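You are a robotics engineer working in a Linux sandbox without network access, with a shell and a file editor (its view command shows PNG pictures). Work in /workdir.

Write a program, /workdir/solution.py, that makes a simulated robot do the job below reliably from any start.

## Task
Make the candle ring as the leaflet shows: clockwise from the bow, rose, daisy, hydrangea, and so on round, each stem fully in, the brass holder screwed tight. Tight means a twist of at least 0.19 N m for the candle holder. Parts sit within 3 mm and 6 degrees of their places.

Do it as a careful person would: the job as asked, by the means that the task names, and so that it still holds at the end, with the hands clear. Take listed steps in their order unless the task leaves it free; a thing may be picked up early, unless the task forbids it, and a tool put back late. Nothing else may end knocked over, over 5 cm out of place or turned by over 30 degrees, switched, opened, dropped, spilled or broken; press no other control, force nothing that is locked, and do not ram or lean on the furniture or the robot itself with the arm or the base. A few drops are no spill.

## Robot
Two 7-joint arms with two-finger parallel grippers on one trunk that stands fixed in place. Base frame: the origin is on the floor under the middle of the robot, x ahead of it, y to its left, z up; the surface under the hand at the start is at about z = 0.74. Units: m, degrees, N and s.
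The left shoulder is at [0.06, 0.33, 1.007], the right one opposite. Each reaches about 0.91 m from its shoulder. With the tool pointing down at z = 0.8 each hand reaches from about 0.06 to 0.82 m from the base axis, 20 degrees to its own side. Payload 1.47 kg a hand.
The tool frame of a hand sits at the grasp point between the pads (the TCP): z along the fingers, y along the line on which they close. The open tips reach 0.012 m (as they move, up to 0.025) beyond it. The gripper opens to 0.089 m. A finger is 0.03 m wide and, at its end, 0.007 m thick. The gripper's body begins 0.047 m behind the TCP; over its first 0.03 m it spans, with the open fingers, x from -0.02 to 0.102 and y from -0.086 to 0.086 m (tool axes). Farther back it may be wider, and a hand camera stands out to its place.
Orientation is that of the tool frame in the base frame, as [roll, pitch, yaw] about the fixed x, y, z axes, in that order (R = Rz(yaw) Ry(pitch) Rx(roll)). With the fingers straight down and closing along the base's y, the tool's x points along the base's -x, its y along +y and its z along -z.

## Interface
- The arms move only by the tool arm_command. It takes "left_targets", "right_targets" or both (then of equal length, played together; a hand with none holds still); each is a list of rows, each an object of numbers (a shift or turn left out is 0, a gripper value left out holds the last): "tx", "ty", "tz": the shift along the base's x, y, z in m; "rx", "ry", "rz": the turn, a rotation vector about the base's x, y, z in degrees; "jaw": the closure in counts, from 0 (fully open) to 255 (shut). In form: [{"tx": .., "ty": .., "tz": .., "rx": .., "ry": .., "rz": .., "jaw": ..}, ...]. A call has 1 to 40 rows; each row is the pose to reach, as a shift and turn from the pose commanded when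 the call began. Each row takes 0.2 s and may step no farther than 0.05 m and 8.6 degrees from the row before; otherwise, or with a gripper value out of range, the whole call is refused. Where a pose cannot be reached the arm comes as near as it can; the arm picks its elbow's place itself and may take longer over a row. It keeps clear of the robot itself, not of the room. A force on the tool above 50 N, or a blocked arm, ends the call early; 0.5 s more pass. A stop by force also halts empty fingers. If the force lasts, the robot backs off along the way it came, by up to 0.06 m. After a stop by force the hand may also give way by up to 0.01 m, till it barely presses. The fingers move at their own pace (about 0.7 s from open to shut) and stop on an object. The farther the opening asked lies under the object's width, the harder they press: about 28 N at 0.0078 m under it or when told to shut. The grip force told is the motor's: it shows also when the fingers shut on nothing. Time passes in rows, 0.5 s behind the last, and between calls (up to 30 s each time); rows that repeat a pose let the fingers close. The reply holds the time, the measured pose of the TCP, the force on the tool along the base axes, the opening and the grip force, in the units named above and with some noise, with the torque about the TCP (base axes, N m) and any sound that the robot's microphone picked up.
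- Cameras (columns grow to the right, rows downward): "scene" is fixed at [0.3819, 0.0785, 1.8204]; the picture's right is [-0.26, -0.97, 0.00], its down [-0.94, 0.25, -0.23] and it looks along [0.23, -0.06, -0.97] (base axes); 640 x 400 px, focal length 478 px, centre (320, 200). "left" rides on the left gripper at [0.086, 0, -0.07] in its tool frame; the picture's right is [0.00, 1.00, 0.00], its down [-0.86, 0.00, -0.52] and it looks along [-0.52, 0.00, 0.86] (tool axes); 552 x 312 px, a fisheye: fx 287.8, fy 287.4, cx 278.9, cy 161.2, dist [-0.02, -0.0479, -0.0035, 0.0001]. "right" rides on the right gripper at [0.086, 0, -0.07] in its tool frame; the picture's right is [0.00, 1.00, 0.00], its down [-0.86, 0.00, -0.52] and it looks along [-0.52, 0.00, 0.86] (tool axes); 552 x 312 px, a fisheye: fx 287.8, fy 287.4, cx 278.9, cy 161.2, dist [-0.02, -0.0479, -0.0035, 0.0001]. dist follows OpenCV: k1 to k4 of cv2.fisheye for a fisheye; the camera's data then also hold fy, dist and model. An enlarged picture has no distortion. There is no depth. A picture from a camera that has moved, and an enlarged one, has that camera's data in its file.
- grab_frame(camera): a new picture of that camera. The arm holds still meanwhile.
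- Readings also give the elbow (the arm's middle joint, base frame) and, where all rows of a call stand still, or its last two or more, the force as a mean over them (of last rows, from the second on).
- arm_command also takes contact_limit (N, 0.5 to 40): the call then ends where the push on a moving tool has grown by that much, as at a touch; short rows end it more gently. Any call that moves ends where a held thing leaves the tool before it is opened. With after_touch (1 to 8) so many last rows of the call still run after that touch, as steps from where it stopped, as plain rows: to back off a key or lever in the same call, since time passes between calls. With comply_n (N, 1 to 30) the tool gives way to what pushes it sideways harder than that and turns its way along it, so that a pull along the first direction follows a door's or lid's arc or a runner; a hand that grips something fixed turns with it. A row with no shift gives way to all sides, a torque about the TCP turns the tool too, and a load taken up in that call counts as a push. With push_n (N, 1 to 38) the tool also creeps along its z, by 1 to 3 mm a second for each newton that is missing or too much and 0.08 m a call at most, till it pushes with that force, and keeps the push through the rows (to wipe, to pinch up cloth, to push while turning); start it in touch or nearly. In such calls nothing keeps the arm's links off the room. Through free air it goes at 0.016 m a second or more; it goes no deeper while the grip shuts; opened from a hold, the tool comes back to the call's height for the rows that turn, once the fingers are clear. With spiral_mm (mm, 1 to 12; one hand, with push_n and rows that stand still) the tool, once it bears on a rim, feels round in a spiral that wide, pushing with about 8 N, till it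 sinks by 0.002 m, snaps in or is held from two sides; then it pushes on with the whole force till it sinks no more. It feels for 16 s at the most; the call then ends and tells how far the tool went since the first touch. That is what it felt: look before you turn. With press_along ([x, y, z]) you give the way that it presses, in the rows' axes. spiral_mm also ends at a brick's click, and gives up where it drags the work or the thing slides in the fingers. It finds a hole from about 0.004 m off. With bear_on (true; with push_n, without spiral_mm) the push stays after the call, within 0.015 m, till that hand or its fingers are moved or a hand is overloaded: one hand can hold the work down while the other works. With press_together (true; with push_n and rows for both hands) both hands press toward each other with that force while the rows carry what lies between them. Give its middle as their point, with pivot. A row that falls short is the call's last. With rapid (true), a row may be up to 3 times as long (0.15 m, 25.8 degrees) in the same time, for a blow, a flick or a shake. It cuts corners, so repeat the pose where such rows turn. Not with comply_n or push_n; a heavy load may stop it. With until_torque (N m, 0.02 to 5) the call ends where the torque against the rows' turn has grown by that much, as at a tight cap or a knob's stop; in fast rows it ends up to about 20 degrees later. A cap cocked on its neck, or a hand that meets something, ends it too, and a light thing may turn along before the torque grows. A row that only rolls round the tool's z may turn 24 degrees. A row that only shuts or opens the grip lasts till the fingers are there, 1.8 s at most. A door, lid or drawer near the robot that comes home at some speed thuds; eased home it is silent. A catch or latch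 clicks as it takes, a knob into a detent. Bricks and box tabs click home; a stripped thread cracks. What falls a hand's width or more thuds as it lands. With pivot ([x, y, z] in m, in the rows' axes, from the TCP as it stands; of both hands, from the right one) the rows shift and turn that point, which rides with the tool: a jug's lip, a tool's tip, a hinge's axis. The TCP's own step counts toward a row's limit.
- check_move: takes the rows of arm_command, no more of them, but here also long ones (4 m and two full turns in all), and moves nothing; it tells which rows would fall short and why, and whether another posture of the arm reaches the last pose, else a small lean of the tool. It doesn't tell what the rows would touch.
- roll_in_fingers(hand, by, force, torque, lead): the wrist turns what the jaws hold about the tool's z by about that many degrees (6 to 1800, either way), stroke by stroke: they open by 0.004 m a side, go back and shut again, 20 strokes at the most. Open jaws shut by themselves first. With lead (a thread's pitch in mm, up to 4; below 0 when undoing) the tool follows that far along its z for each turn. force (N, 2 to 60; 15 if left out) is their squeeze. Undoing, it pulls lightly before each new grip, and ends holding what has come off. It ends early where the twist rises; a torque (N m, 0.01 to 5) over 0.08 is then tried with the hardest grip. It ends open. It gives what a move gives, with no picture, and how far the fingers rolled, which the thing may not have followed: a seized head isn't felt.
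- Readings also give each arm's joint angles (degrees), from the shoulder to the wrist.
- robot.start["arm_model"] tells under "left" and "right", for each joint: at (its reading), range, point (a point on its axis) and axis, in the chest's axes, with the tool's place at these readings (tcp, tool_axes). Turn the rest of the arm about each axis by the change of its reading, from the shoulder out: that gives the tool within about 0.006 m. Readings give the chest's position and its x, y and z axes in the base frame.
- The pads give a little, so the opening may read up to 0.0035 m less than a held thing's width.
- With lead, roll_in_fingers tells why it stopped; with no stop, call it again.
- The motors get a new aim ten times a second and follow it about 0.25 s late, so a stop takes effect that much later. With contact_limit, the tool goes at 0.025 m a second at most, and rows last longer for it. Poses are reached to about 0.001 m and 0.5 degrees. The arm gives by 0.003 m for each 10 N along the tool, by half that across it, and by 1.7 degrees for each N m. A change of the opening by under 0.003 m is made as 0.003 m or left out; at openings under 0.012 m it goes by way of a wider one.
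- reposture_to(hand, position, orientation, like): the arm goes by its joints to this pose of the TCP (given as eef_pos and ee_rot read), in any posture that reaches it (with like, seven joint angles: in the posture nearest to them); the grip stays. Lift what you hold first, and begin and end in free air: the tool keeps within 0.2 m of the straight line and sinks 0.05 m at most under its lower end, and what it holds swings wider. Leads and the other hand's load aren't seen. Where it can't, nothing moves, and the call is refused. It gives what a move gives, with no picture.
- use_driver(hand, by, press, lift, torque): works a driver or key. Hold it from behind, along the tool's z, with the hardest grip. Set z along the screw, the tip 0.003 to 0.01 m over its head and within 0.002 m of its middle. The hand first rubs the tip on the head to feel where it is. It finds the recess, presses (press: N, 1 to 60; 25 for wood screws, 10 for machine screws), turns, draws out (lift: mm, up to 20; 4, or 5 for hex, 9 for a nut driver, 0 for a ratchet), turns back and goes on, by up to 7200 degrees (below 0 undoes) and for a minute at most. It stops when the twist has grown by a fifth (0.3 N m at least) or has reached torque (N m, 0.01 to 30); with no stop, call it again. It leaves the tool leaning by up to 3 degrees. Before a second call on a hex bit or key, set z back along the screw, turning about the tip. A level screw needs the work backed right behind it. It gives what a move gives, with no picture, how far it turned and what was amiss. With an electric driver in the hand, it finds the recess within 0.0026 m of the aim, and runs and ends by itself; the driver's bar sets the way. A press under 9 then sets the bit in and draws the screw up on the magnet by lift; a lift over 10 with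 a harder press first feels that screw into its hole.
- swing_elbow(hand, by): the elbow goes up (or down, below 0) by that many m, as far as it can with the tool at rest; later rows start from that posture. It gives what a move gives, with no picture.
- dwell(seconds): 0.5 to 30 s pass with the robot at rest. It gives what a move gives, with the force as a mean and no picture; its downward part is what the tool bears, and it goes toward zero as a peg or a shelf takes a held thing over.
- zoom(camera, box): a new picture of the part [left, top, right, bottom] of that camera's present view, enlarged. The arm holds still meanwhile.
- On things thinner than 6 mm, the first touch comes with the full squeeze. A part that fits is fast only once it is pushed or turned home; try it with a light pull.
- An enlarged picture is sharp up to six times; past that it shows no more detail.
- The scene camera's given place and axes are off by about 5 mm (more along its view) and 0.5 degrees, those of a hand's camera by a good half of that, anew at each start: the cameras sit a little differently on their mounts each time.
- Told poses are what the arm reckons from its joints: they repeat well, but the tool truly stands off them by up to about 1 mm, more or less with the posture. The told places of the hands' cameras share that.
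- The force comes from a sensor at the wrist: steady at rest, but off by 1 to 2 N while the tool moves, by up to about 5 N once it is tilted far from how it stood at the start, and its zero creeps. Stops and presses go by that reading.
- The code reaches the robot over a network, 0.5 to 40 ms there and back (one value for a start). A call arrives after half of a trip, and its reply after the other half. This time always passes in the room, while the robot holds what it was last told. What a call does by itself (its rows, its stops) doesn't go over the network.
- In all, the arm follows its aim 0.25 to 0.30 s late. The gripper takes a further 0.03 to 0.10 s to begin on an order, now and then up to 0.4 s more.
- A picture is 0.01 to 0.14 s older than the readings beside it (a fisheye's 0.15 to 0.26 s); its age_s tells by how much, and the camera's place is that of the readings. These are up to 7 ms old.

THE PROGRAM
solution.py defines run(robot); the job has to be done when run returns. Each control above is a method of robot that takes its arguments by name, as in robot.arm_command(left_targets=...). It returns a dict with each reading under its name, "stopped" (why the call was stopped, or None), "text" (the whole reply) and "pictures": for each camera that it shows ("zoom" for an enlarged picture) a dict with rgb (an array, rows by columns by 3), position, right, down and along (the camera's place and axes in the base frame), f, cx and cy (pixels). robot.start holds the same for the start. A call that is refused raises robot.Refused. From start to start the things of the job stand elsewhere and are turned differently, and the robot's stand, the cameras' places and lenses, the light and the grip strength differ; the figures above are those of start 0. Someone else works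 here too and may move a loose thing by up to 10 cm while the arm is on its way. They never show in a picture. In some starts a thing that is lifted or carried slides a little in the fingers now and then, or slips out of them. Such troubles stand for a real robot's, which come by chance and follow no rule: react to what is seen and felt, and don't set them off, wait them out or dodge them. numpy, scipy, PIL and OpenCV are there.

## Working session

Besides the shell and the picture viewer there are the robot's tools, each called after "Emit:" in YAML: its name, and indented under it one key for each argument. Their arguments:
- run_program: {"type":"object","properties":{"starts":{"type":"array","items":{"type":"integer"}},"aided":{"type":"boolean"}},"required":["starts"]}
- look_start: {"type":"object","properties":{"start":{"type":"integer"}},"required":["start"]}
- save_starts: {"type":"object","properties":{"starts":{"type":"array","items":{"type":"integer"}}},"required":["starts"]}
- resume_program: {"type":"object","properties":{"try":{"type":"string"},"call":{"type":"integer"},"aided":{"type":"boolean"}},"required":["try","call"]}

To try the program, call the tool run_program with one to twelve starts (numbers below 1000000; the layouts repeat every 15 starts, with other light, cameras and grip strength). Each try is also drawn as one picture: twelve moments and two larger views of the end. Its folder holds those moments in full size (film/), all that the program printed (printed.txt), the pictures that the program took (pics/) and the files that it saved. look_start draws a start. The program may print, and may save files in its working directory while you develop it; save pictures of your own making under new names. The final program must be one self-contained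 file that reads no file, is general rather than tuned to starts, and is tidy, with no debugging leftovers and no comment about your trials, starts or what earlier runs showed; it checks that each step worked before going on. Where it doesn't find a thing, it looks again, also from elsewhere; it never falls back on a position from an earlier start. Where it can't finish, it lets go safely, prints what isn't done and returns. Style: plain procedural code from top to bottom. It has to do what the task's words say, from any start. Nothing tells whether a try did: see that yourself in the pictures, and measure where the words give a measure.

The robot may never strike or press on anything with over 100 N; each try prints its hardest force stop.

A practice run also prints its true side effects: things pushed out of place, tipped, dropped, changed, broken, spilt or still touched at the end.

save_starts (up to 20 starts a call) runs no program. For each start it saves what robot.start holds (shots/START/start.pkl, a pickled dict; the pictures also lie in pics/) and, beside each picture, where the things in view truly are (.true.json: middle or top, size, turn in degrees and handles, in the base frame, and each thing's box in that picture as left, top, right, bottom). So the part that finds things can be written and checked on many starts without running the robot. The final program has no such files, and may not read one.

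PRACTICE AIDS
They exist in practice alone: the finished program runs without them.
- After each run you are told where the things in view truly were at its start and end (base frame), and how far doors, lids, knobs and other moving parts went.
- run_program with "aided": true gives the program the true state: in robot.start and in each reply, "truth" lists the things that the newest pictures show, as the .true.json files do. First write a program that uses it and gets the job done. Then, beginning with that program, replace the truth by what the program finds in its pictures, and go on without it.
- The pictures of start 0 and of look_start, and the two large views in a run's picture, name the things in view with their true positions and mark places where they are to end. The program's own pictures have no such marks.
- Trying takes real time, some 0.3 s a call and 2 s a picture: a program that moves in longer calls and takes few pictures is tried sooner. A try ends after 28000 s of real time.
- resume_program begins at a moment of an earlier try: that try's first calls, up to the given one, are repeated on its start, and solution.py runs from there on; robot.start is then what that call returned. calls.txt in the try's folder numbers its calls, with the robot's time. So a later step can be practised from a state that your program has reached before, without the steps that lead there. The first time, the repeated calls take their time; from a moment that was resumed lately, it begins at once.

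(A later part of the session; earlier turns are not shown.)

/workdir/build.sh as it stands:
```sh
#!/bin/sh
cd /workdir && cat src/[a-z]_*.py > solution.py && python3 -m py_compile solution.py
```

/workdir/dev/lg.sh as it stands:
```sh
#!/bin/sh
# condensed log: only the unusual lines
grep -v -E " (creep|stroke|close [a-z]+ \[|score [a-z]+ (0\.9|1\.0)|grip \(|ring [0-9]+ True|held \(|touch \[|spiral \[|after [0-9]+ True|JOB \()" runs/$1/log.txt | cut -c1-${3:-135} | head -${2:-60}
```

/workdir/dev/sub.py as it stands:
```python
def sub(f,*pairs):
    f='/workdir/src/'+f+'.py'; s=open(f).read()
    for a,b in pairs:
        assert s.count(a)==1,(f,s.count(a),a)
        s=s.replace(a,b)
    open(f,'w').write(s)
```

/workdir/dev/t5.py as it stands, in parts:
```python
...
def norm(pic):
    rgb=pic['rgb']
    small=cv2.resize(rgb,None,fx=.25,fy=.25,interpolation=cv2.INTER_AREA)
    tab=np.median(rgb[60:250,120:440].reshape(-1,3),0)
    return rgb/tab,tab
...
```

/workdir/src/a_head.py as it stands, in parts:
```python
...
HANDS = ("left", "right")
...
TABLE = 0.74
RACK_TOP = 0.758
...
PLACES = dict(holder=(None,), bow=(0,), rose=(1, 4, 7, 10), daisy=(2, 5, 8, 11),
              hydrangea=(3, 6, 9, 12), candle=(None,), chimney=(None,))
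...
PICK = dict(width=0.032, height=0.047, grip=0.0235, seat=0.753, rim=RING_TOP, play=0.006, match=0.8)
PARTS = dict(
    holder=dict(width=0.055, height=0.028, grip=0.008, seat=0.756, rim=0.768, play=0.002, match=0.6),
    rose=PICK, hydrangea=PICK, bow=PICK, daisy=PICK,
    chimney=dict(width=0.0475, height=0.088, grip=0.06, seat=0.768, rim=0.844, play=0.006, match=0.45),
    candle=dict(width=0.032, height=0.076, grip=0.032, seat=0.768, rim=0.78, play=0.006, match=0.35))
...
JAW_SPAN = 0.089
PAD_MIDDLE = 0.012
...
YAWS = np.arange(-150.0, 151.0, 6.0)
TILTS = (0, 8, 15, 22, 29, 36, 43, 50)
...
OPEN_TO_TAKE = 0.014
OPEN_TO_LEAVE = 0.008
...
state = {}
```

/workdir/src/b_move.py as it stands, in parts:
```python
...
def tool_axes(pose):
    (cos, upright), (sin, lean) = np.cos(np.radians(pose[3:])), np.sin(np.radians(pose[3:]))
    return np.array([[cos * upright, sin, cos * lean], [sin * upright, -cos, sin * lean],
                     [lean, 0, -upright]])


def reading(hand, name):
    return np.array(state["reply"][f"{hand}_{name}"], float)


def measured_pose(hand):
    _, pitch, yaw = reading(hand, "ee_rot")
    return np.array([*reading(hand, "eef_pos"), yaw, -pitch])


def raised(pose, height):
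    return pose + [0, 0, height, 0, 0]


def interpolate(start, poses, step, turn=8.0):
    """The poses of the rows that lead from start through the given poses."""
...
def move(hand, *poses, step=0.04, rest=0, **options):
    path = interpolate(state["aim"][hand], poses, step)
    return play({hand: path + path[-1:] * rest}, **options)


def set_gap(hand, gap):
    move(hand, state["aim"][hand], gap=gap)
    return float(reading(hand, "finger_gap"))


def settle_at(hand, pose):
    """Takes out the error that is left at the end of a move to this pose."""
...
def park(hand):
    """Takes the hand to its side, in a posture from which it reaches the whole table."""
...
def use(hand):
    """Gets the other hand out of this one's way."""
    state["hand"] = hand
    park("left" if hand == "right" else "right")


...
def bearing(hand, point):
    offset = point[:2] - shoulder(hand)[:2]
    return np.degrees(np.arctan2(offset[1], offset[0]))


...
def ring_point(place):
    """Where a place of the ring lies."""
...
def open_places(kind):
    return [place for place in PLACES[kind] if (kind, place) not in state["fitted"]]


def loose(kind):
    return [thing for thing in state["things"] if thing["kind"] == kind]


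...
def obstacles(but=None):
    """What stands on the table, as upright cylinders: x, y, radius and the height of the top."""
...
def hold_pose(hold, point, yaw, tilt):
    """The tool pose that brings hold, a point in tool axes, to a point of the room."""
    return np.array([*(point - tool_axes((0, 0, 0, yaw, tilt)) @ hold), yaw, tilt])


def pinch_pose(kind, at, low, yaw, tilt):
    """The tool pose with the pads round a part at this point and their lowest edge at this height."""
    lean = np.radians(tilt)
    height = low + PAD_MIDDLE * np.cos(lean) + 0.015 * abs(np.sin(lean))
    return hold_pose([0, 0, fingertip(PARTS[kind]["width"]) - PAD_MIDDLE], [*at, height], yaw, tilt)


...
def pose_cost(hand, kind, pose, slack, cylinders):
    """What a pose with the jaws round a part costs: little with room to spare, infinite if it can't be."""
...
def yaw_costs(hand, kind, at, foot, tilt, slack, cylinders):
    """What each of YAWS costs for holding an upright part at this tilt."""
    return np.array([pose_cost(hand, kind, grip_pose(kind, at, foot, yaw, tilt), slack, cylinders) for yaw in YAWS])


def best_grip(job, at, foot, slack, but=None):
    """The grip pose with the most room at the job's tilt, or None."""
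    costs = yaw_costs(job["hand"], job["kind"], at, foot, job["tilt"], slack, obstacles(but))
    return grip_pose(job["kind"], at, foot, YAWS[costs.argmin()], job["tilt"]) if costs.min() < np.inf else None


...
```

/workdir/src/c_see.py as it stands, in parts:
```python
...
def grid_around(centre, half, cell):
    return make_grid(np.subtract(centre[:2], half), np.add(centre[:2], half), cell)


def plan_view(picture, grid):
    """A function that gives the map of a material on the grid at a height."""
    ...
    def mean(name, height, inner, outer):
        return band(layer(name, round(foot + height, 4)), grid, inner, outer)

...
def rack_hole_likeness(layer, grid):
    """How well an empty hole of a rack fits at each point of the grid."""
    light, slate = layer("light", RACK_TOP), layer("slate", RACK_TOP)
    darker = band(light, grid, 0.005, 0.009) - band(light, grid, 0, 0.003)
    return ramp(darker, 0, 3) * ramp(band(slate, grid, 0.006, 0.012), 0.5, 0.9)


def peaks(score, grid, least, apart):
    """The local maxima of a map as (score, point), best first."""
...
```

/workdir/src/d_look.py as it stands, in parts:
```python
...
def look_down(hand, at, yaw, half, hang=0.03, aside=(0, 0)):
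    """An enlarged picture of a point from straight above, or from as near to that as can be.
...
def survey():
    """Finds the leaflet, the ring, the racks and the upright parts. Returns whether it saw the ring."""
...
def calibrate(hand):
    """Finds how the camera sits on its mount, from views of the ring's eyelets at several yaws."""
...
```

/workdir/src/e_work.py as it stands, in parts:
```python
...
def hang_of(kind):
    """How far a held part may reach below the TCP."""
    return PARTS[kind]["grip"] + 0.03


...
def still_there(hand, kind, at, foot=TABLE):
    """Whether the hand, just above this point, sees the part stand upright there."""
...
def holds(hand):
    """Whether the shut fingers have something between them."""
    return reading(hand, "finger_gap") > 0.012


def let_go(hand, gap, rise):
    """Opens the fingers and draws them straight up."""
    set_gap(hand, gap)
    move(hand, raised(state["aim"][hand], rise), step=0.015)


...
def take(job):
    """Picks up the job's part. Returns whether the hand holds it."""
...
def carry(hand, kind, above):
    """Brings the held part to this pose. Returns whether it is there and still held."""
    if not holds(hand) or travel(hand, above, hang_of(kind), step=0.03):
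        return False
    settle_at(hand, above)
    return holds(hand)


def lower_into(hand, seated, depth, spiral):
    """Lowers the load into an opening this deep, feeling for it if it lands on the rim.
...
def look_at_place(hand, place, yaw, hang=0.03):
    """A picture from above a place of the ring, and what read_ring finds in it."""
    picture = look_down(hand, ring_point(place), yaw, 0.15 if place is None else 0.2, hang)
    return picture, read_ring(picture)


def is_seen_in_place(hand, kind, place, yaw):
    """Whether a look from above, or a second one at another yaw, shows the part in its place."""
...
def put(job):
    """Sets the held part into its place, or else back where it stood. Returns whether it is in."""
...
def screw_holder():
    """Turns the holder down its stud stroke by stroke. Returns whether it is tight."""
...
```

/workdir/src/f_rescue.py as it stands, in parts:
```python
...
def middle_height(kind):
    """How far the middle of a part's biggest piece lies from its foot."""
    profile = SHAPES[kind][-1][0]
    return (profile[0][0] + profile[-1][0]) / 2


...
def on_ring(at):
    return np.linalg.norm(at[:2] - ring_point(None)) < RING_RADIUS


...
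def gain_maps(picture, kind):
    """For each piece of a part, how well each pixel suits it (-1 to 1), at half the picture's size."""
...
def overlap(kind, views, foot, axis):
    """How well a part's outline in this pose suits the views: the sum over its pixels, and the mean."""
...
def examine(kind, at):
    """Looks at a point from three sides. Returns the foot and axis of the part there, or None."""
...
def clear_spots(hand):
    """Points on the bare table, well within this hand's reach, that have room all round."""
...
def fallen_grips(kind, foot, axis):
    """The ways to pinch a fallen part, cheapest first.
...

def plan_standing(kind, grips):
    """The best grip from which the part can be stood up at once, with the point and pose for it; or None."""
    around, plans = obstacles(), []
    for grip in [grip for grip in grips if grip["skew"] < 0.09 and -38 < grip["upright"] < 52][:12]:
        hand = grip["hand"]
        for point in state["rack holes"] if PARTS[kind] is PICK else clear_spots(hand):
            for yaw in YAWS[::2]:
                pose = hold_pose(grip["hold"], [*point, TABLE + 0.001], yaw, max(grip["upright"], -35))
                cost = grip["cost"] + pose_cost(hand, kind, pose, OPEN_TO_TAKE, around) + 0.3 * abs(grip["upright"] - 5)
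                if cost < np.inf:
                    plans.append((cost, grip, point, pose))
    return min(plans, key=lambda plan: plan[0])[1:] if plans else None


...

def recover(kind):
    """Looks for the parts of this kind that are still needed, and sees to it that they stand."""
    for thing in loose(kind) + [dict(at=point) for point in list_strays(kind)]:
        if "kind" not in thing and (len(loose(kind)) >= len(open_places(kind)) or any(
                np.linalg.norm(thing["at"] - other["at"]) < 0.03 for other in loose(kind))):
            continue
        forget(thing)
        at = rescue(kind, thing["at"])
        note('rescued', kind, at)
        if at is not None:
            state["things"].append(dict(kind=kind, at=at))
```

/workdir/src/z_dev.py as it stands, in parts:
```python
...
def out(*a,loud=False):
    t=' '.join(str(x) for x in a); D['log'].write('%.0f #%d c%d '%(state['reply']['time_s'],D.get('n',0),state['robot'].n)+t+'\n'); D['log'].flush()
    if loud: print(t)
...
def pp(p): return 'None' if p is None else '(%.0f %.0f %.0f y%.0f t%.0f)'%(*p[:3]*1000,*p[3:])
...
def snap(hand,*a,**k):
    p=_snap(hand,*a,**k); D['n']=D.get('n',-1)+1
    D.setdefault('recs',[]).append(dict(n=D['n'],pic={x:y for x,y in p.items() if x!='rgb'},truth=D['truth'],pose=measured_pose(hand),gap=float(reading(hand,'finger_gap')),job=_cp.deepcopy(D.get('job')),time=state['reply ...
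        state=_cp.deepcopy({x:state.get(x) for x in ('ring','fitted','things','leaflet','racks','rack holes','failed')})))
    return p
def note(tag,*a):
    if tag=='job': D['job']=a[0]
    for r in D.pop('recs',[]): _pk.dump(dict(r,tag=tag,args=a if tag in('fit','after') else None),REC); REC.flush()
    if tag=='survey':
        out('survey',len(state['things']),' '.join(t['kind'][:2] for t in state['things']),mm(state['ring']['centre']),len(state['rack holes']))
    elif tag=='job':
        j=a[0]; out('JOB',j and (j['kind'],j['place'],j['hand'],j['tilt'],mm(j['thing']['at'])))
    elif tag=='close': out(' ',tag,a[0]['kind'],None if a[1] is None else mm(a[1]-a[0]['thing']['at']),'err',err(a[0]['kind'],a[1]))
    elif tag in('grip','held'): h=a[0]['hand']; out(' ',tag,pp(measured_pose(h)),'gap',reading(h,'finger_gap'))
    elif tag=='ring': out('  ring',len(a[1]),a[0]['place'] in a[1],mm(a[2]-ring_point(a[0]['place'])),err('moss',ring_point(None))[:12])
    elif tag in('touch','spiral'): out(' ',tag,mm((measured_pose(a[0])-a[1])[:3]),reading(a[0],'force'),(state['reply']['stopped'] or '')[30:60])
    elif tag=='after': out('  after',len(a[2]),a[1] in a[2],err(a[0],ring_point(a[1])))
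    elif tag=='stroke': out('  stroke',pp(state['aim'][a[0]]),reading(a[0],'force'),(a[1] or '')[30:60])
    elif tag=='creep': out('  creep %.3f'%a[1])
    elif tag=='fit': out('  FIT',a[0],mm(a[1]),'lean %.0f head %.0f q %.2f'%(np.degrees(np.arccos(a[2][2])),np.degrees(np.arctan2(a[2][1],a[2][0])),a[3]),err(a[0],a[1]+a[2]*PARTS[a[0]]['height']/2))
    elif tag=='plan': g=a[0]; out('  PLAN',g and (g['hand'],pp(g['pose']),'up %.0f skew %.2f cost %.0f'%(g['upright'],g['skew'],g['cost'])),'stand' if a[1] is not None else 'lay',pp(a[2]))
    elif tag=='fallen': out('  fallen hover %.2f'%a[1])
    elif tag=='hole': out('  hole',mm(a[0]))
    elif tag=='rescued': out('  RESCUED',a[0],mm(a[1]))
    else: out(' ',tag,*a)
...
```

```bash
cd /workdir && dev/lg.sh 020_start42 36; echo; dev/lg.sh 020_start30; tail -3 runs/020_start30/log.txt; ls runs/020_start30/pics | tail -4
```

```text
3 #0 c1 SHORT {'left': ('(380 470 1020 y0 t0)', '(413 287 1011 y103 t-0)')}
60 #15 c37 survey 16 ho ro ro ro ro hy hy hy hy bo da da da da ch ca [683.8 28.1] 11
74 #18 c46   ring 8 False [0.0 0.0] [1.1 -0.6] t
90 #19 c53   after 11 False n/a
253 #22 c130   after 11 False n/a
552 #71 c336 SOUND thud
555 #72 c338   score hydrangea 6.522566e-17
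569 #80 c352 survey 3 hy ch ca [682.2 28.9] 13
586 #83 c361   FIT hydrangea [804.7 395.5 744.2] lean 67 head -45 q 0.78 [1.0 0.2 0.4] tilt 71 z 0.753
586 #83 c361   PLAN ('left', '(821 379 770 y-45 t50)', 'up 117 skew 0.00 cost 2') lay (419 70 772 y84 t55)
592 #84 c364   fallen hover 0.75
603 #84 c368 SHORT {'left': ('(419 70 797 y84 t55)', '(431 81 898 y80 t55)')}
608 #84 c369 SHORT {'left': ('(419 70 770 y84 t55)', '(421 74 801 y83 t55)')}
612 #84 c373 SHORT {'left': ('(453 191 896 y-36 t31)', '(420 75 851 y83 t55)')}
619 #87 c379   FIT hydrangea [418.2 58.1 756.5] lean 97 head 81 q 0.83 [0.0 2.1 -2.5] tilt 90 z 0.756
619 #87 c379   PLAN ('left', '(424 93 768 y-99 t0)', 'up -97 skew 0.00 cost 3') lay (506 279 774 y-6 t-30)
625 #87 c381 SHORT {'left': ('(424 93 818 y-99 t0)', '(406 79 878 y-90 t6)')}
633 #90 c388   FIT hydrangea [418.9 57.3 753.4] lean 87 head 84 q 0.79 [-0.7 1.7 -1.4] tilt 90 z 0.756
633 #90 c388   PLAN ('left', '(423 99 772 y-96 t30)', 'up -57 skew 0.00 cost 3') lay (499 280 771 y-6 t5)
638 #90 c390 SHORT {'left': ('(423 99 822 y-96 t30)', '(406 85 880 y-86 t30)')}
645 #93 c397   FIT hydrangea [418.5 57.6 754.5] lean 88 head 83 q 0.77 [-0.5 1.9 -0.7] tilt 90 z 0.756
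645 #93 c397   PLAN ('left', '(424 103 770 y-97 t50)', 'up -38 skew 0.00 cost 3') lay (495 281 774 y-6 t25)
651 #93 c399 SHORT {'left': ('(424 103 820 y-97 t50)', '(400 82 881 y-83 t45)')}
658 #96 c406   FIT hydrangea [418.8 57.9 755.0] lean 89 head 84 q 0.77 [-0.9 2.3 -0.5] tilt 90 z 0.756
658 #96 c406   PLAN ('right', '(423 97 771 y84 t-15)', 'up 74 skew 0.00 cost 5') lay (521 -462 772 y120 t10)
673 #97 c411   fallen hover 0.71
698 #100 c426   FIT hydrangea [535.9 -488.4 740.4] lean 61 head 120 q 0.81 [0.6 -0.6 -0.2] tilt 65 z 0.752
698 #100 c426   PLAN ('right', '(515 -452 768 y-60 t60)', 'up -1 skew 0.00 cost 2') stand (671 -270 792 y6 t-1)
704 #101 c429   fallen hover 0.82
712 #102 c433   hole [-0.5 -0.8]
719 #102 c437   RESCUED hydrangea [666.5 -270.8]
719 #102 c437 JOB None
735 #110 c451 survey 3 hy ch ca [682.4 28.4] 11
755 #113 c460   FIT hydrangea [668.8 -271.5 738.7] lean 4 head -178 q 0.93 [1.9 -0.6 -1.9] tilt 0 z 0.764
755 #113 c460   RESCUED hydrangea [665.9 -271.6]
755 #113 c460 JOB None

3 #0 c1 SHORT {'left': ('(380 470 1020 y0 t0)', '(415 280 1013 y102 t-0)')}
60 #15 c37 survey 16 ho ro ro ro ro hy hy hy hy bo da da da da ch ca [656.1 33.0] 12
75 #17 c44   score holder 0.24594045
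91 #25 c58 survey 16 ho ro ro ro ro hy hy hy hy bo da da da da ch ca [654.4 34.9] 13
110 #28 c67   FIT holder [431.0 -9.4 740.1] lean 0 head -29 q 0.88 n/a
110 #28 c67   RESCUED holder [431.1 -9.4]
132 #31 c80   ring 8 False [0.0 0.0] [-1.9 -1.0] 
149 #32 c89   after 11 False n/a
328 #35 c179   after 11 False n/a
492 #58 c278 SHORT {'right': ('(608 -41 816 y0 t0)', '(604 -45 800 y1 t1)')}
495 #58 c280 SHORT {'right': ('(604 -45 839 y1 t1)', '(601 -54 830 y0 t0)')}
698 #89 c417   score candle 0.7013022
704 #90 c421   ring 10 False [0.0 0.0] [-0.7 -1.4] 
714 #91 c429   after 10 False [-1.7 0.8] tilt 0 z 0.806
725 #93 c436   score chimney 0.73141503
733 #94 c440   ring 8 False [0.0 0.0] [1.3 0.1] ti
751 #95 c449   after 11 False [1.2 -0.8] tilt 0 z 0.812
740 #94 c444   touch [0.5 0.2 12.4] [-0.6 -0.4  0.9]  the force on the tool changed
747 #94 c445   spiral [-1.5 3.3 1.3] [-0.3 -0.8  1.3]  it sank and bears again, or i
751 #95 c449   after 11 False [1.2 -0.8] tilt 0 z 0.812
500_zoom.json
500_zoom.png
503_zoom.json
503_zoom.png
```

```bash
cd /workdir && grep -n -A3 -B7 "c278 SHORT" runs/020_start30/log.txt | cut -c1-150; sed -n '276,282p' runs/020_start30/calls.txt | cut -c1-260; grep -n "check_move" -r dev/*.py | head -3
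```

```text
73-454 #55 c264 JOB ('daisy', 11, 'right', 0, '[449.9 -237.4]')
74-460 #56 c267   close daisy [-0.5 -2.1] err [0.4 -0.5] tilt 0 z 0.763
75-464 #57 c271   score daisy 0.99859273
76-467 #57 c273   grip (449 -240 788 y12 t-0) gap 0.0317
77-470 #58 c275   ring 13 True [-0.5 -0.2] [1.0 0.2] ti
78-472 #58 c276   held (609 -41 828 y0 t0) gap 0.0317
79-474 #58 c277   touch [-0.5 -0.0 14.5] [-0.6 -0.6  0.3]  the force on the tool changed
80:492 #58 c278 SHORT {'right': ('(608 -41 816 y0 t0)', '(604 -45 800 y1 t1)')}
81-492 #58 c278   spiral [-4.5 -4.0 -1.1] [4.9 9.  6. ] 
82-495 #58 c280 SHORT {'right': ('(604 -45 839 y1 t1)', '(601 -54 830 y0 t0)')}
83-497 #59 c282   after 13 True [0.7 -0.0] tilt 0 z 0.776
276 472.5 s arm_command
277 473.9 s arm_command
278 492.0 s arm_command
279 493.4 s arm_command
280 494.6 s arm_command
281 496.8 s arm_command
282 496.8 s zoom
dev/e1.py:8:    print(robot.check_move(right_targets=[{'rz':90.}]))
dev/e1.py:9:    print(robot.check_move(right_targets=[{'rz':-90.}]))
dev/e1.py:10:    print(robot.check_move(left_targets=[{'rz':90.}])['text'])
```

```bash
cd /workdir && sed -n '80,90p' runs/020_start30/log.txt | cut -c1-150; grep -h spiral runs/01[5-9]_*/log.txt runs/020_*/log.txt | awk '{ $1="";$2=""; print }' | cut -c1-100 | sed 's/c[0-9]* //' | awk '{print}' | grep -v "it sank" | head -20; grep -h spiral runs/01[5-9]_*/log.txt runs/020_*/log.txt | wc -l; grep -rh "check_move\|would fall\|would reach" runs/00*/printed.txt | cut -c1-500 | head -5
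```

```text
492 #58 c278 SHORT {'right': ('(608 -41 816 y0 t0)', '(604 -45 800 y1 t1)')}
492 #58 c278   spiral [-4.5 -4.0 -1.1] [4.9 9.  6. ] 
495 #58 c280 SHORT {'right': ('(604 -45 839 y1 t1)', '(601 -54 830 y0 t0)')}
497 #59 c282   after 13 True [0.7 -0.0] tilt 0 z 0.776
497 #59 c282 JOB ('daisy', 2, 'left', 0, '[515.0 271.0]')
506 #60 c287   close daisy [0.1 -1.9] err [-0.9 0.1] tilt 0 z 0.763
508 #61 c289   score daisy 0.99901253
511 #61 c291   grip (516 269 788 y-6 t-0) gap 0.0317
514 #62 c293   ring 10 True [-0.6 -0.4] [-0.2 0.2] t
517 #62 c294   held (601 101 828 y36 t-0) gap 0.0317
519 #62 c295   touch [0.1 -0.4 -0.4] [ 0.8 -0.7  0.9] the force on the tool changed 
  spiral [-3.2 -0.3 4.1] [10.1 2.2 6.9]
  spiral [-4.3 0.6 11.2] [-1. -0.5 7.7]
  spiral [-0.6 1.4 2.7] [0.6 0.8 5.9]
  spiral [-5.4 4.9 -0.3] [ 0.2 -2.3 5.5]
  spiral [-0.3 -2.1 -0.1] [-0.4 4.4 7.8]
  spiral [-2.1 1.0 -1.5] [ 1.4 -2.3 8.6]
  spiral [-3.7 -4.3 11.4] [-0.4 0. 7.5]
  spiral [2.9 -1.0 0.5] [0.9 2. 8.6]
  spiral [-0.0 0.7 -1.0] [-2.4 -1.2 7.7]
  spiral [-4.6 0.9 -0.2] [-2.8 -5.9 6.6]
  spiral [-0.5 0.2 3.4] [ 1. -1.1 5.9]
  spiral [-0.8 3.1 2.4] [0. 0. 6.6]
  spiral [-1.5 2.9 0.6] [-15.2 -3.2 11.7]
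  spiral [-1.3 -2.8 0.0] [-11.1 -4.7 10.3]
  spiral [-4.5 -4.0 -1.1] [4.9 9. 6. ]
78
{'stopped': None, 'text': "right hand would fall short: row 1 (row 1: the arm would meet the robot's body; short by 0.0 m and 17.0 degrees; another posture of the arm reaches the last pose)", 'right hand would fall short': "row 1 (row 1: the arm would meet the robot's body; short by 0.0 m and 17.0 degrees; another posture of the arm reaches the last pose)", 'truth': [{'name': 'moss ring base', 'centre': [0.704, 0.057, 0.756], 'size': [0.226, 0.226, 0.032], 'yaw': -94.0, 'tilt': 0, 'foot_top_z': 
left hand would fall short: row 1 (row 1: the arm would meet the robot's body; short by 0.0 m and 17.0 degrees; another posture of the arm reaches the last pose)
```

```bash
cd /workdir && cat > solution.py <<'E'
import numpy as np
def run(robot):
    def show(t,r): print(t,np.round(np.array(r['right_eef_pos'])*1000,1),r['right_ee_rot'],r['right_force'],(r.get('stopped') or '')[:80])
    print(robot.start['text'][:330]); show('start',robot.start)
    show('still',robot.arm_command(right_targets=[{}]*2))
    show('comply',robot.arm_command(right_targets=[{}]*4,comply_n=2))
    show('still',robot.arm_command(right_targets=[{}]*2))
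    show('open',robot.arm_command(right_targets=[{'jaw':140}]*2))
    show('up',robot.arm_command(right_targets=[{'tz':0.02},{'tz':0.04}]))
E
```

```text
(no output)
```

Emit:
resume_program:
  try: "020_start30"
  call: 278

```text
start 30: the program ran to its end; ended at 498 s after 5 calls; force stops 0; side effects: none; picture: runs/021_start30/film.png
truly, at the start (base frame, m): moss ring base middle [0.655, 0.033, 0.756], turned -88.0 degrees; daisy pick middle [0.516, 0.269, 0.763], turned 85.0 degrees; rose pick middle [0.587, 0.344, 0.763], turned 25.0 degrees; hydrangea pick middle [0.658, 0.441, 0.763], turned 72.0 degrees; bow pick middle [0.494, 0.011, 0.763], turned -5.0 degrees; rose pick middle [0.817, 0.096, 0.763], turned -99.0 degrees; daisy pick middle [0.858, 0.331, 0.763], turned -130.0 degrees; hydrangea pick middle [0.501, 0.185, 0.763], turned 37.0 degrees; rose pick middle [0.816, -0.055, 0.763], turned -49.0 degrees; hydrangea pick middle [0.591, -0.358, 0.763], turned 174.0 degrees; daisy pick middle [0.449, -0.239, 0.763], turned -48.0 degrees; daisy pick middle [0.773, -0.277, 0.763], turned 26.0 degrees; hydrangea pick middle [0.696, -0.194, 0.764], turned -79.0 degrees; rose pick middle [0.477, -0.298, 0.763], turned 61.0 degrees; battery candle middle [0.573, 0.208, 0.778], turned 16.0 degrees; candle chimney middle [0.701, -0.39, 0.784], turned 95.0 degrees
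truly, at the end (base frame, m): moss ring base middle [0.653, 0.03, 0.756], turned -88.0 degrees; daisy pick middle [0.516, 0.269, 0.763], turned 85.0 degrees; rose pick middle [0.682, 0.113, 0.776], turned 5.0 degrees; hydrangea pick middle [0.658, 0.441, 0.763], turned 72.0 degrees; bow pick middle [0.566, 0.028, 0.776], turned 1.0 degrees; rose pick middle [0.739, 0.012, 0.776], turned -104.0 degrees; daisy pick middle [0.858, 0.331, 0.763], turned -130.0 degrees; hydrangea pick middle [0.501, 0.185, 0.763], turned 37.0 degrees; rose pick middle [0.646, -0.057, 0.776], turned -44.0 degrees; hydrangea pick middle [0.591, -0.358, 0.763], turned 174.0 degrees; daisy pick middle [0.606, -0.043, 0.776], turned -62.0 degrees; daisy pick middle [0.773, -0.277, 0.763], turned 26.0 degrees; hydrangea pick middle [0.696, -0.194, 0.764], turned -79.0 degrees; rose pick middle [0.575, 0.069, 0.776], turned 133.0 degrees; battery candle middle [0.573, 0.208, 0.778], turned 16.0 degrees; candle chimney middle [0.701, -0.39, 0.784], turned 95.0 degrees
time_s: 492.0
left_eef_pos: [0.3803, 0.4705, 1.0199]
left_ee_rot: [179.9, 0.1, -0.2]
left_force: [-0.1, 0.4, 0.4]
left_mean force: [-0.15, 0.48, 0.29]
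left_torque: [-0.07, -0.02, 0.0]
left_finger_gap: 0.0401
left_grip_force: 0.0
left_joint angles: [-6.6, -25.8, -14.3, 132.1, -6.3, 73.3, -17.8]
left_elbow: [-0.0231, 0.3331, 1.292
start [604.4 -45.2 800.2] [-179.2, -1.3, 0.6] [4.9, 9.0, 6.0] 
still [604.4 -45.2 800.2] [-179.2, -1.3, 0.6] [4.9, 9.0, 5.8] 
comply [604.4 -45.2 800.2] [-179.2, -1.3, 0.6] [5.1, 9.1, 5.9] 
still [604.4 -45.3 800.2] [-179.2, -1.3, 0.6] [5.0, 8.9, 6.0] 
open [604.5 -45.  800.2] [-179.1, -1.3, 0.6] [-0.5, -0.5, 0.2] 
up [600.5 -53.5 830.9] [179.7, -0.3, 0.1] [-0.4, -0.6, -0.1]
```

```bash
cd /workdir && cat > solution.py <<'E'
import numpy as np
def run(robot):
    def show(t,r): print(t,np.round(np.array(r['right_eef_pos'])*1000,1),r['right_ee_rot'],r['right_force'],(r.get('stopped') or '')[:120])
    print([l for l in robot.start['text'].split('\n') if 'spiral' in l or 'felt' in l or 'touch' in l or 'short' in l])
    show('press',robot.arm_command(right_targets=[{'tz':-0.002}],contact_limit=1))
    show('open',robot.arm_command(right_targets=[{'jaw':140}]*2))
    show('up',robot.arm_command(right_targets=[{'tz':0.02},{'tz':0.04}]))
E
```

```text
(no output)
```

Emit:
resume_program:
  try: "020_start30"
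  call: 278

```text
start 30: the program ran to its end; ended at 495 s after 3 calls; force stops 0; side effects: none; picture: runs/022_start30/film.png
truly, at the start (base frame, m): moss ring base middle [0.655, 0.033, 0.756], turned -88.0 degrees; daisy pick middle [0.516, 0.269, 0.763], turned 85.0 degrees; rose pick middle [0.587, 0.344, 0.763], turned 25.0 degrees; hydrangea pick middle [0.658, 0.441, 0.763], turned 72.0 degrees; bow pick middle [0.494, 0.011, 0.763], turned -5.0 degrees; rose pick middle [0.817, 0.096, 0.763], turned -99.0 degrees; daisy pick middle [0.858, 0.331, 0.763], turned -130.0 degrees; hydrangea pick middle [0.501, 0.185, 0.763], turned 37.0 degrees; rose pick middle [0.816, -0.055, 0.763], turned -49.0 degrees; hydrangea pick middle [0.591, -0.358, 0.763], turned 174.0 degrees; daisy pick middle [0.449, -0.239, 0.763], turned -48.0 degrees; daisy pick middle [0.773, -0.277, 0.763], turned 26.0 degrees; hydrangea pick middle [0.696, -0.194, 0.764], turned -79.0 degrees; rose pick middle [0.477, -0.298, 0.763], turned 61.0 degrees; battery candle middle [0.573, 0.208, 0.778], turned 16.0 degrees; candle chimney middle [0.701, -0.39, 0.784], turned 95.0 degrees
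truly, at the end (base frame, m): moss ring base middle [0.653, 0.03, 0.756], turned -88.0 degrees; daisy pick middle [0.516, 0.269, 0.763], turned 85.0 degrees; rose pick middle [0.682, 0.113, 0.776], turned 5.0 degrees; hydrangea pick middle [0.658, 0.441, 0.763], turned 72.0 degrees; bow pick middle [0.566, 0.028, 0.776], turned 1.0 degrees; rose pick middle [0.739, 0.012, 0.776], turned -104.0 degrees; daisy pick middle [0.858, 0.331, 0.763], turned -130.0 degrees; hydrangea pick middle [0.501, 0.185, 0.763], turned 37.0 degrees; rose pick middle [0.646, -0.057, 0.776], turned -44.0 degrees; hydrangea pick middle [0.591, -0.358, 0.763], turned 174.0 degrees; daisy pick middle [0.605, -0.044, 0.776], turned -60.0 degrees; daisy pick middle [0.773, -0.277, 0.763], turned 26.0 degrees; hydrangea pick middle [0.696, -0.194, 0.764], turned -79.0 degrees; rose pick middle [0.575, 0.069, 0.776], turned 133.0 degrees; battery candle middle [0.573, 0.208, 0.778], turned 16.0 degrees; candle chimney middle [0.701, -0.39, 0.784], turned 95.0 degrees
['the right tool went since the first touch: [-0.0041, -0.0044, 0.0001]']
press [604.5 -45.  800.3] [-179.2, -1.3, 0.6] [-0.1, 0.3, 0.7] stopped in row 1 (right hand): the force on the tool changed by as much as was asked; the commanded pose now lies on the
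open [604.4 -45.3 800. ] [-179.2, -1.3, 0.6] [-0.4, -0.3, 0.4] 
up [603.7 -45.7 839.6] [-179.2, -1.3, 0.6] [-0.5, -0.9, 0.2]
```

```bash
cd /workdir && python3 - <<'E'
import sys; sys.path.insert(0,'dev')
from sub import sub
sub('a_head',('''FALLEN_TILTS =''','''WAYS = [(hand, tilt) for hand in HANDS for tilt in TILTS]
FALLEN_TILTS ='''))
sub('b_move',('''def play(paths, gap=None, **options):
    """Plays a list of poses for each hand given. Returns why it was stopped, or None."""
    count = max(len(path) for path in paths.values())
    for first in range(0, count, 20):
        targets = {}
        for hand, path in paths.items():
            start, rows = state["aim"][hand], []
            for index in range(first, min(first + 20, count)):
                pose = path[min(index, len(path) - 1)]
                turn = Rotation.from_matrix(tool_axes(pose) @ tool_axes(start).T)
                values = [*(pose - start)[:3], *turn.as_rotvec(degrees=True)]
                rows.append(dict(zip(("tx", "ty", "tz", "rx", "ry", "rz"), map(float, values))))
                if gap is not None:
                    rows[-1]["jaw"] = int(round(255 * (1 - gap / JAW_SPAN)))
            targets[hand + "_targets"] = rows
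            state["aim"][hand] = pose
''','''def make_row(start, pose, gap=None):
    turn = Rotation.from_matrix(tool_axes(pose) @ tool_axes(start).T).as_rotvec(degrees=True)
    row = dict(zip(("tx", "ty", "tz", "rx", "ry", "rz"), map(float, [*(pose - start)[:3], *turn])))
    return row if gap is None else dict(row, jaw=int(round(255 * (1 - gap / JAW_SPAN))))


def play(paths, gap=None, **options):
    """Plays a list of poses for each hand given. Returns why it was stopped, or None."""
    count = max(len(path) for path in paths.values())
    for first in range(0, count, 20):
        targets = {}
        for hand, path in paths.items():
            poses = [path[min(index, len(path) - 1)] for index in range(first, min(first + 20, count))]
            targets[hand + "_targets"] = [make_row(state["aim"][hand], pose, gap) for pose in poses]
            state["aim"][hand] = poses[-1]
'''),
('''            if not stop and np.linalg.norm((here - state["aim"][hand])[:3]) > 0.008:
                stop = "the hand fell short"
            if stop or "push_n" in options:
                state["aim"][hand] = here
''','''            if not stop and np.linalg.norm((here - state["aim"][hand])[:3]) > 0.008:
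                stop = "the hand is off its way"
            if stop or "push_n" in options:
                state["aim"][hand] = here
'''),
('''def travel(hand, goal, hang=0.03, **options):
    """Moves to a pose above the tops of all things; hang is how far the load reaches down."""
    start = state["aim"][hand]
    height''','''def route(hand, start, goal, hang):
    """The poses that lead to a goal above the tops of all things; hang is how far the load reaches down."""
    height'''),
('''    way = [pose for pose, before in zip(way + [goal], [start] + way) if not np.allclose(pose, before)]
    return move(hand, *(way or [goal]), **options)
''','''    return [pose for pose, before in zip(way + [goal], [start] + way) if not np.allclose(pose, before)] or [goal]


def travel(hand, goal, hang=0.03, **options):
    return move(hand, *route(hand, state["aim"][hand], goal, hang), **options)


def can_travel(hand, goals, hang):
    """Whether the arm, from the posture that it has now, gets to all these poses in turn."""
    start = state["aim"][hand]
    way = [pose for begin, goal in zip([start] + goals, goals) for pose in route(hand, begin, goal, hang)]
    rows = [make_row(start, pose) for pose in interpolate(start, way, 0.2, 30)]
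    try:
        return "fall short" not in state["robot"].check_move(**{hand + "_targets": rows})["text"]
    except state["robot"].Refused:
        return False
'''),
('''def choose_job(kind):
    """The part, place, hand and tilt to go on with, such that the other parts fit in too; or None."""
    things, places = loose(kind), open_places(kind)
    if not things:
        return None
    ways = [(hand, tilt) for hand in HANDS for tilt in TILTS]
    around = obstacles()
    takes = np.array([[yaw_costs(hand, kind, thing["at"], TABLE, tilt, OPEN_TO_TAKE, obstacles(thing)).min()
                       for hand, tilt in ways] for thing in things])
    puts = np.array([[yaw_costs(hand, kind, ring_point(place), PARTS[kind]["seat"], tilt, OPEN_TO_LEAVE,
                                around).min() for hand, tilt in ways] for place in places])
    costs = np.minimum(takes[:, None] + puts[None] + [0.6 * tilt for _, tilt in ways], 1e4)
    pairs = zip(*linear_sum_assignment(costs.min(-1)))
    i, j = min(pairs, key=lambda pair: costs[pair].min())
    hand, tilt = ways[costs[i, j].argmin()]
    return dict(kind=kind, thing=things[i], place=places[j], hand=hand, tilt=tilt) if costs[i, j].min() < 1e4 else None
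''','''def job_costs(kind, things):
    """What it costs to bring each of these standing parts to each open place in each of WAYS."""
    def costs(at, foot, slack, around):
        return [yaw_costs(hand, kind, at, foot, tilt, slack, around).min() + 0.3 * tilt for hand, tilt in WAYS]

    takes = [costs(thing["at"], TABLE, OPEN_TO_TAKE, obstacles(thing)) for thing in things]
    puts = [costs(ring_point(place), PARTS[kind]["seat"], OPEN_TO_LEAVE, obstacles()) for place in open_places(kind)]
    return np.minimum(np.reshape(takes, (-1, 1, len(WAYS))) + puts, IMPOSSIBLE)


def choose_job(kind):
    """The part, place, hand and tilt to go on with, such that the other parts fit in too; or None."""
    things = loose(kind)
    costs = job_costs(kind, things)
    i, j = min(zip(*linear_sum_assignment(costs.min(-1))), key=lambda pair: costs[pair].min())
    if costs[i, j].min() == IMPOSSIBLE:
        return None
    hand, tilt = WAYS[costs[i, j].argmin()]
    return dict(kind=kind, thing=things[i], place=open_places(kind)[j], hand=hand, tilt=tilt)
'''))
sub('a_head',('NOTHING =','IMPOSSIBLE = 1e4\nNOTHING ='))
sub('z_dev',("'the hand fell short'","'the hand is off its way' and 'push_n' not in k"))
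sub('e_work',('''        note('spiral', hand, seated)
''','''        note('spiral', hand, seated)
        move(hand, raised(state["aim"][hand], -0.002), contact_limit=1)
'''),
('''def set_down(hand, kind, pose):
    """Lowers the held part at this pose till it touches, and lets go."""
    part = PARTS[kind]
    if holds(hand):
        travel(hand, raised(pose, 0.025), hang_of(kind), step=0.03)
        move(hand, raised(pose, -0.002), contact_limit=3)
    let_go(hand, max(part["width"], float(reading(hand, "finger_gap"))) + OPEN_TO_TAKE, 0.05)
''','''def set_down(pose=None):
    """Lowers the load till it touches and lets go: at this pose, or else where it was taken from."""
    hand, kind, origin = state["load"]
    for goal in [origin] if pose is None else [pose, origin]:
        if holds(hand) and not travel(hand, raised(goal, 0.025), hang_of(kind), step=0.03):
            move(hand, raised(goal, -0.002), contact_limit=3)
            break
    gap = max(PARTS[kind]["width"], float(reading(hand, "finger_gap"))) + OPEN_TO_TAKE
    let_go(hand, min(gap, JAW_SPAN), 0.05)
'''),
('''    set_gap(hand, gap)
    move(hand, raised(state["aim"][hand], rise), step=0.015)
''','''    set_gap(hand, gap)
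    state["load"] = None
    move(hand, raised(state["aim"][hand], rise), step=0.015)
'''),
('''def grasp(hand, pose, narrowest, widest):''','''def grasp(hand, kind, pose, narrowest, widest):'''),
('''widest:
        return True
''','''widest:
        state["load"] = (hand, kind, pose)
        return True
'''),
('''    job["grip"] = best_grip(job, at, TABLE, OPEN_TO_TAKE, thing)
    if job["grip"] is None:
        return False
    above = raised(job["grip"], part["height"] - part["grip"] + 0.015)
    if travel(hand, above, rest=1):
        state["failed"].append((hand, job["grip"]))
        return False
    settle_at(hand, above)
    if not (still_there(hand, kind, at) and grasp(hand, job["grip"], part["width"] - 0.004, part["width"] + 0.004)):
''','''    grip = best_grip(job, at, TABLE, OPEN_TO_TAKE, thing)
    if grip is None:
        return False
    above = raised(grip, part["height"] - part["grip"] + 0.015)
    if travel(hand, above, rest=1):
        state["failed"].append((hand, grip))
        return False
    settle_at(hand, above)
    if not (still_there(hand, kind, at) and grasp(hand, kind, grip, part["width"] - 0.004, part["width"] + 0.004)):
'''),
('''    set_down(hand, kind, job["grip"])
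''','''    set_down()
'''),
('grasp(hand, grip, part','grasp(hand, "holder", grip, part'))
E
python3 - <<'E'
s=open('/workdir/src/f_rescue.py').read()
a=s.index('def plan_standing'); 
s=s[:a]+'''def standing_plans(kind, grips):
    """The ways to stand the part up at once from one of these grips, where it can be taken from next."""
    grips = [grip for grip in grips if grip["skew"] < 0.09 and -38 < grip["upright"] < 52]
    around, plans = obstacles(), []
    for hand in {grip["hand"] for grip in grips}:
        points = state["rack holes"] if PARTS[kind] is PICK else clear_spots(hand)
        onward = job_costs(kind, [dict(at=point) for point in points]).min(-1)
        for grip in [grip for grip in grips if grip["hand"] == hand][:8]:
            for point, later in zip(points, onward):
                poses = [hold_pose(grip["hold"], [*point, TABLE + 0.001], yaw, max(grip["upright"], -35))
                         for yaw in YAWS[::2]]
                costs = [pose_cost(hand, kind, pose, OPEN_TO_TAKE, around) for pose in poses]
                cost = grip["cost"] + min(costs) + 0.3 * abs(grip["upright"] - 5) + np.minimum(later, 300).mean()
                plans.append(dict(grip=grip, point=point, pose=poses[np.argmin(costs)], cost=cost))
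    return plans


def laying_plans(kind, grips):
    """The ways to lay the part on a clear spot from one of these grips, so that it can be stood up next."""
    around, plans = obstacles(), []
    wanted = 64 if PARTS[kind] is PICK else 90
    for grip in sorted(grips, key=lambda grip: grip["cost"] + 2 * max(0, abs(grip["upright"]) - 110))[:8]:
        hand = grip["hand"]
        leans = {tilt: (tilt - grip["upright"] + 180) % 360 - 180 for tilt in range(-30, 56, 5)}
        tilt = min(leans, key=lambda tilt: abs(abs(leans[tilt]) - wanted))
        for point in clear_spots(hand):
            for yaw in YAWS[::4]:
                pose = pinch_pose(kind, point, TABLE + 0.005, yaw, tilt)
                footward = yaw if leans[tilt] > 0 else yaw - np.copysign(180, yaw)
                onward = pinch_pose(kind, point, TABLE + 0.003, footward, 58)
                cost = (grip["cost"] + pose_cost(hand, kind, pose, OPEN_TO_TAKE, around)
                        + min(pose_cost(hand, kind, onward, OPEN_TO_TAKE, around), 150)
                        + 0.2 * abs(footward - bearing(hand, point)) + 2 * max(0, abs(leans[tilt]) - 90))
                plans.append(dict(grip=grip, point=None, pose=pose, cost=cost))
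    return plans


def plan_rescue(kind, foot, axis):
    """The cheapest plan that the arm can follow: to stand the part up, or else to lay it better; or None."""
    grips = fallen_grips(kind, foot, axis)
    for hand in HANDS:
        park(hand)
    for make_plans in (standing_plans, laying_plans):
        out_of_reach = []
        for plan in sorted(make_plans(kind, grips), key=lambda plan: plan["cost"])[:60]:
            hand, pose = plan["grip"]["hand"], plan["grip"]["pose"]
            if plan["cost"] == np.inf or any(plan["grip"] is grip for grip in out_of_reach):
                continue
            if not can_travel(hand, [pose], hang_of(kind)):
                out_of_reach.append(plan["grip"])
            elif can_travel(hand, [pose, plan["pose"]], hang_of(kind)):
                return plan
    return None


def pick_up_fallen(kind, grip, foot, axis):
    """Takes a fallen part in this grip if it still lies as it did. Returns whether the hand holds it."""
    hand, width = grip["hand"], PARTS[kind]["width"]
    use(hand)
    set_gap(hand, width + grip["slack"])
    above = raised(grip["pose"], 0.05)
    if travel(hand, above, rest=1):
        state["failed"].append((hand, grip["pose"]))
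        return False
    settle_at(hand, above)
    picture = snap(hand, foot + middle_height(kind) * axis, 0.07)
    note('fallen', grip, overlap(kind, [(picture, gain_maps(picture, kind))], foot, axis)[1])
    return (overlap(kind, [(picture, gain_maps(picture, kind))], foot, axis)[1] > 0.1
            and grasp(hand, kind, grip["pose"], width / 2, width + grip["slack"] - 0.003))


def stand_in_rack(kind, plan):
    """Sets the held pick into the plan's hole of a rack. Returns where it stands, or None."""
    hand, hole, pose = plan["grip"]["hand"], plan["point"], plan["pose"]
    for spiral in (5, 8):
        if not holds(hand):
            break
        grid = grid_around(hole, 0.025, 0.0005)
        picture = look_down(hand, hole, pose[3], 0.07, hang_of(kind))
        found = peaks(rack_hole_likeness(plan_view(picture, grid), grid), grid, 0.1, 0.03)
        note('hole', found and found[0][1] - hole)
        if not found:
            break
        hole = found[0][1]
        pose = hold_pose(plan["grip"]["hold"], [*hole, TABLE + 0.001], *pose[3:])
        if (carry(hand, kind, raised(pose, RACK_TOP - TABLE + 0.012))
                and lower_into(hand, pose, RACK_TOP - TABLE, spiral) < 0.009 and holds(hand)):
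            let_go(hand, PARTS[kind]["width"] + OPEN_TO_TAKE, 0.05)
            return hole
    state["failed"].append((hand, pose))
    return None


def rescue(kind, at):
    """Sees to it that the part near this point stands where it can be taken. Returns where, or None."""
    for _ in range(6):
        found = examine(kind, at)
        if found is None:
            return None
        foot, axis = found
        at = (foot + middle_height(kind) * axis)[:2]
        if axis[2] > 0.95 and not on_ring(at) and job_costs(kind, [dict(at=at)]).min() < IMPOSSIBLE:
            return at
        plan = plan_rescue(kind, foot, axis)
        note('plan', plan)
        if plan is None:
            return None
        if not pick_up_fallen(kind, plan["grip"], foot, axis):
            continue
        hand = plan["grip"]["hand"]
        if plan["point"] is not None and PARTS[kind] is PICK:
            hole = stand_in_rack(kind, plan)
            if hole is not None:
                return hole
            set_down()
        else:
            set_down(plan["pose"])
        at = (state["aim"][hand][:3] + PAD_MIDDLE * tool_axes(state["aim"][hand])[:, 2])[:2]
    return None


'''+s[s.index('def recover'):]
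open('/workdir/src/f_rescue.py','w').write(s)
s=open('/workdir/src/z_dev.py').read()
a=s.index("    elif tag=='plan'"); b=s.index("    elif tag=='fallen'")
s=s[:a]+"    elif tag=='plan': p=a[0]; g=p and p['grip']; out('  PLAN',g and (g['hand'],pp(g['pose']),'up %.0f sk %.2f c %.0f'%(g['upright'],g['skew'],p['cost']),'stand' if p['point'] is not None else 'lay',pp(p['pose'])))\n"+s[b:]
open('/workdir/src/z_dev.py','w').write(s)
E
cat > src/g_run.py <<'E'
# ---------------------------------------------------------------- the job

def fit(kind):
    """Brings the parts of one kind into their places. Returns whether all are in."""
    mishaps = 0
    while open_places(kind) and mishaps < 6:
        job = choose_job(kind) if len(loose(kind)) >= len(open_places(kind)) else None
        note('job', job)
        if job and take(job) and put(job):
            continue
        mishaps += 1
        survey()
        note('survey')
        for other in PLACES:
            if other == kind or len(loose(other)) < len(open_places(other)):
                recover(other)
    return not open_places(kind)


def fasten_holder():
    """Sets the holder on its stud and screws it tight. Returns whether it is."""
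    for _ in range(3):
        if not fit("holder"):
            return False
        if screw_holder():
            return True
        survey()
        if loose("holder"):
            state["fitted"].clear()
    return False


def missing_picks():
    """The picks that were fitted but aren't seen in their holes."""
    seen = look_at_place(state["hand"], None, 0)[1]
    return [(kind, place) for kind, place in state["fitted"] if place is not None and place not in seen
            and not is_seen_in_place(state["hand"], kind, place, 0)]


def build():
    """Does the steps of the leaflet in their order. Returns what isn't done, or None."""
    if not any(survey() and all(calibrate(hand) for hand in HANDS) for _ in range(3)):
        return "the ring wasn't found, so nothing is fitted"
    note('survey')
    if not fasten_holder():
        return "the holder isn't screwed tight, so the later steps are left out"
    for _ in range(2):
        for kind in PLACES:
            if not fit(kind):
                return f"not every {kind} is in its place, so the later steps are left out"
        missing = missing_picks()
        note('missing', missing)
        if not missing:
            return None
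        state["fitted"] = [part for part in state["fitted"] if part not in missing]
    return "a pick has come out of its hole"


def run(robot):
    state.clear()
    state.update(robot=robot, reply=robot.start, table={}, error={hand: np.zeros(6) for hand in HANDS},
                 leaflet=None, ring=None, racks=np.zeros((0, 2)), things=[], fitted=[], failed=[], load=None)
    state["aim"] = {hand: measured_pose(hand) for hand in HANDS}
    for hand in HANDS:
        if abs(state["aim"][hand][3]) > 120:
            wound_clockwise = reading(hand, "joint angles")[6] > 0
            state["aim"][hand][3] = state["aim"][hand][3] % 360 - 360 * wound_clockwise
    try:
        undone = build()
    except robot.Refused as refusal:
        undone = f"the robot refused a call ({refusal}) with {len(state['fitted'])} parts fitted"
        state["aim"] = {hand: measured_pose(hand) for hand in HANDS}
        if state["load"]:
            set_down()
    for hand in HANDS:
        park(hand)
    print(f"Not done: {undone}." if undone else "The candle ring is made.")


E
./build.sh
```

```text
(no output)
```

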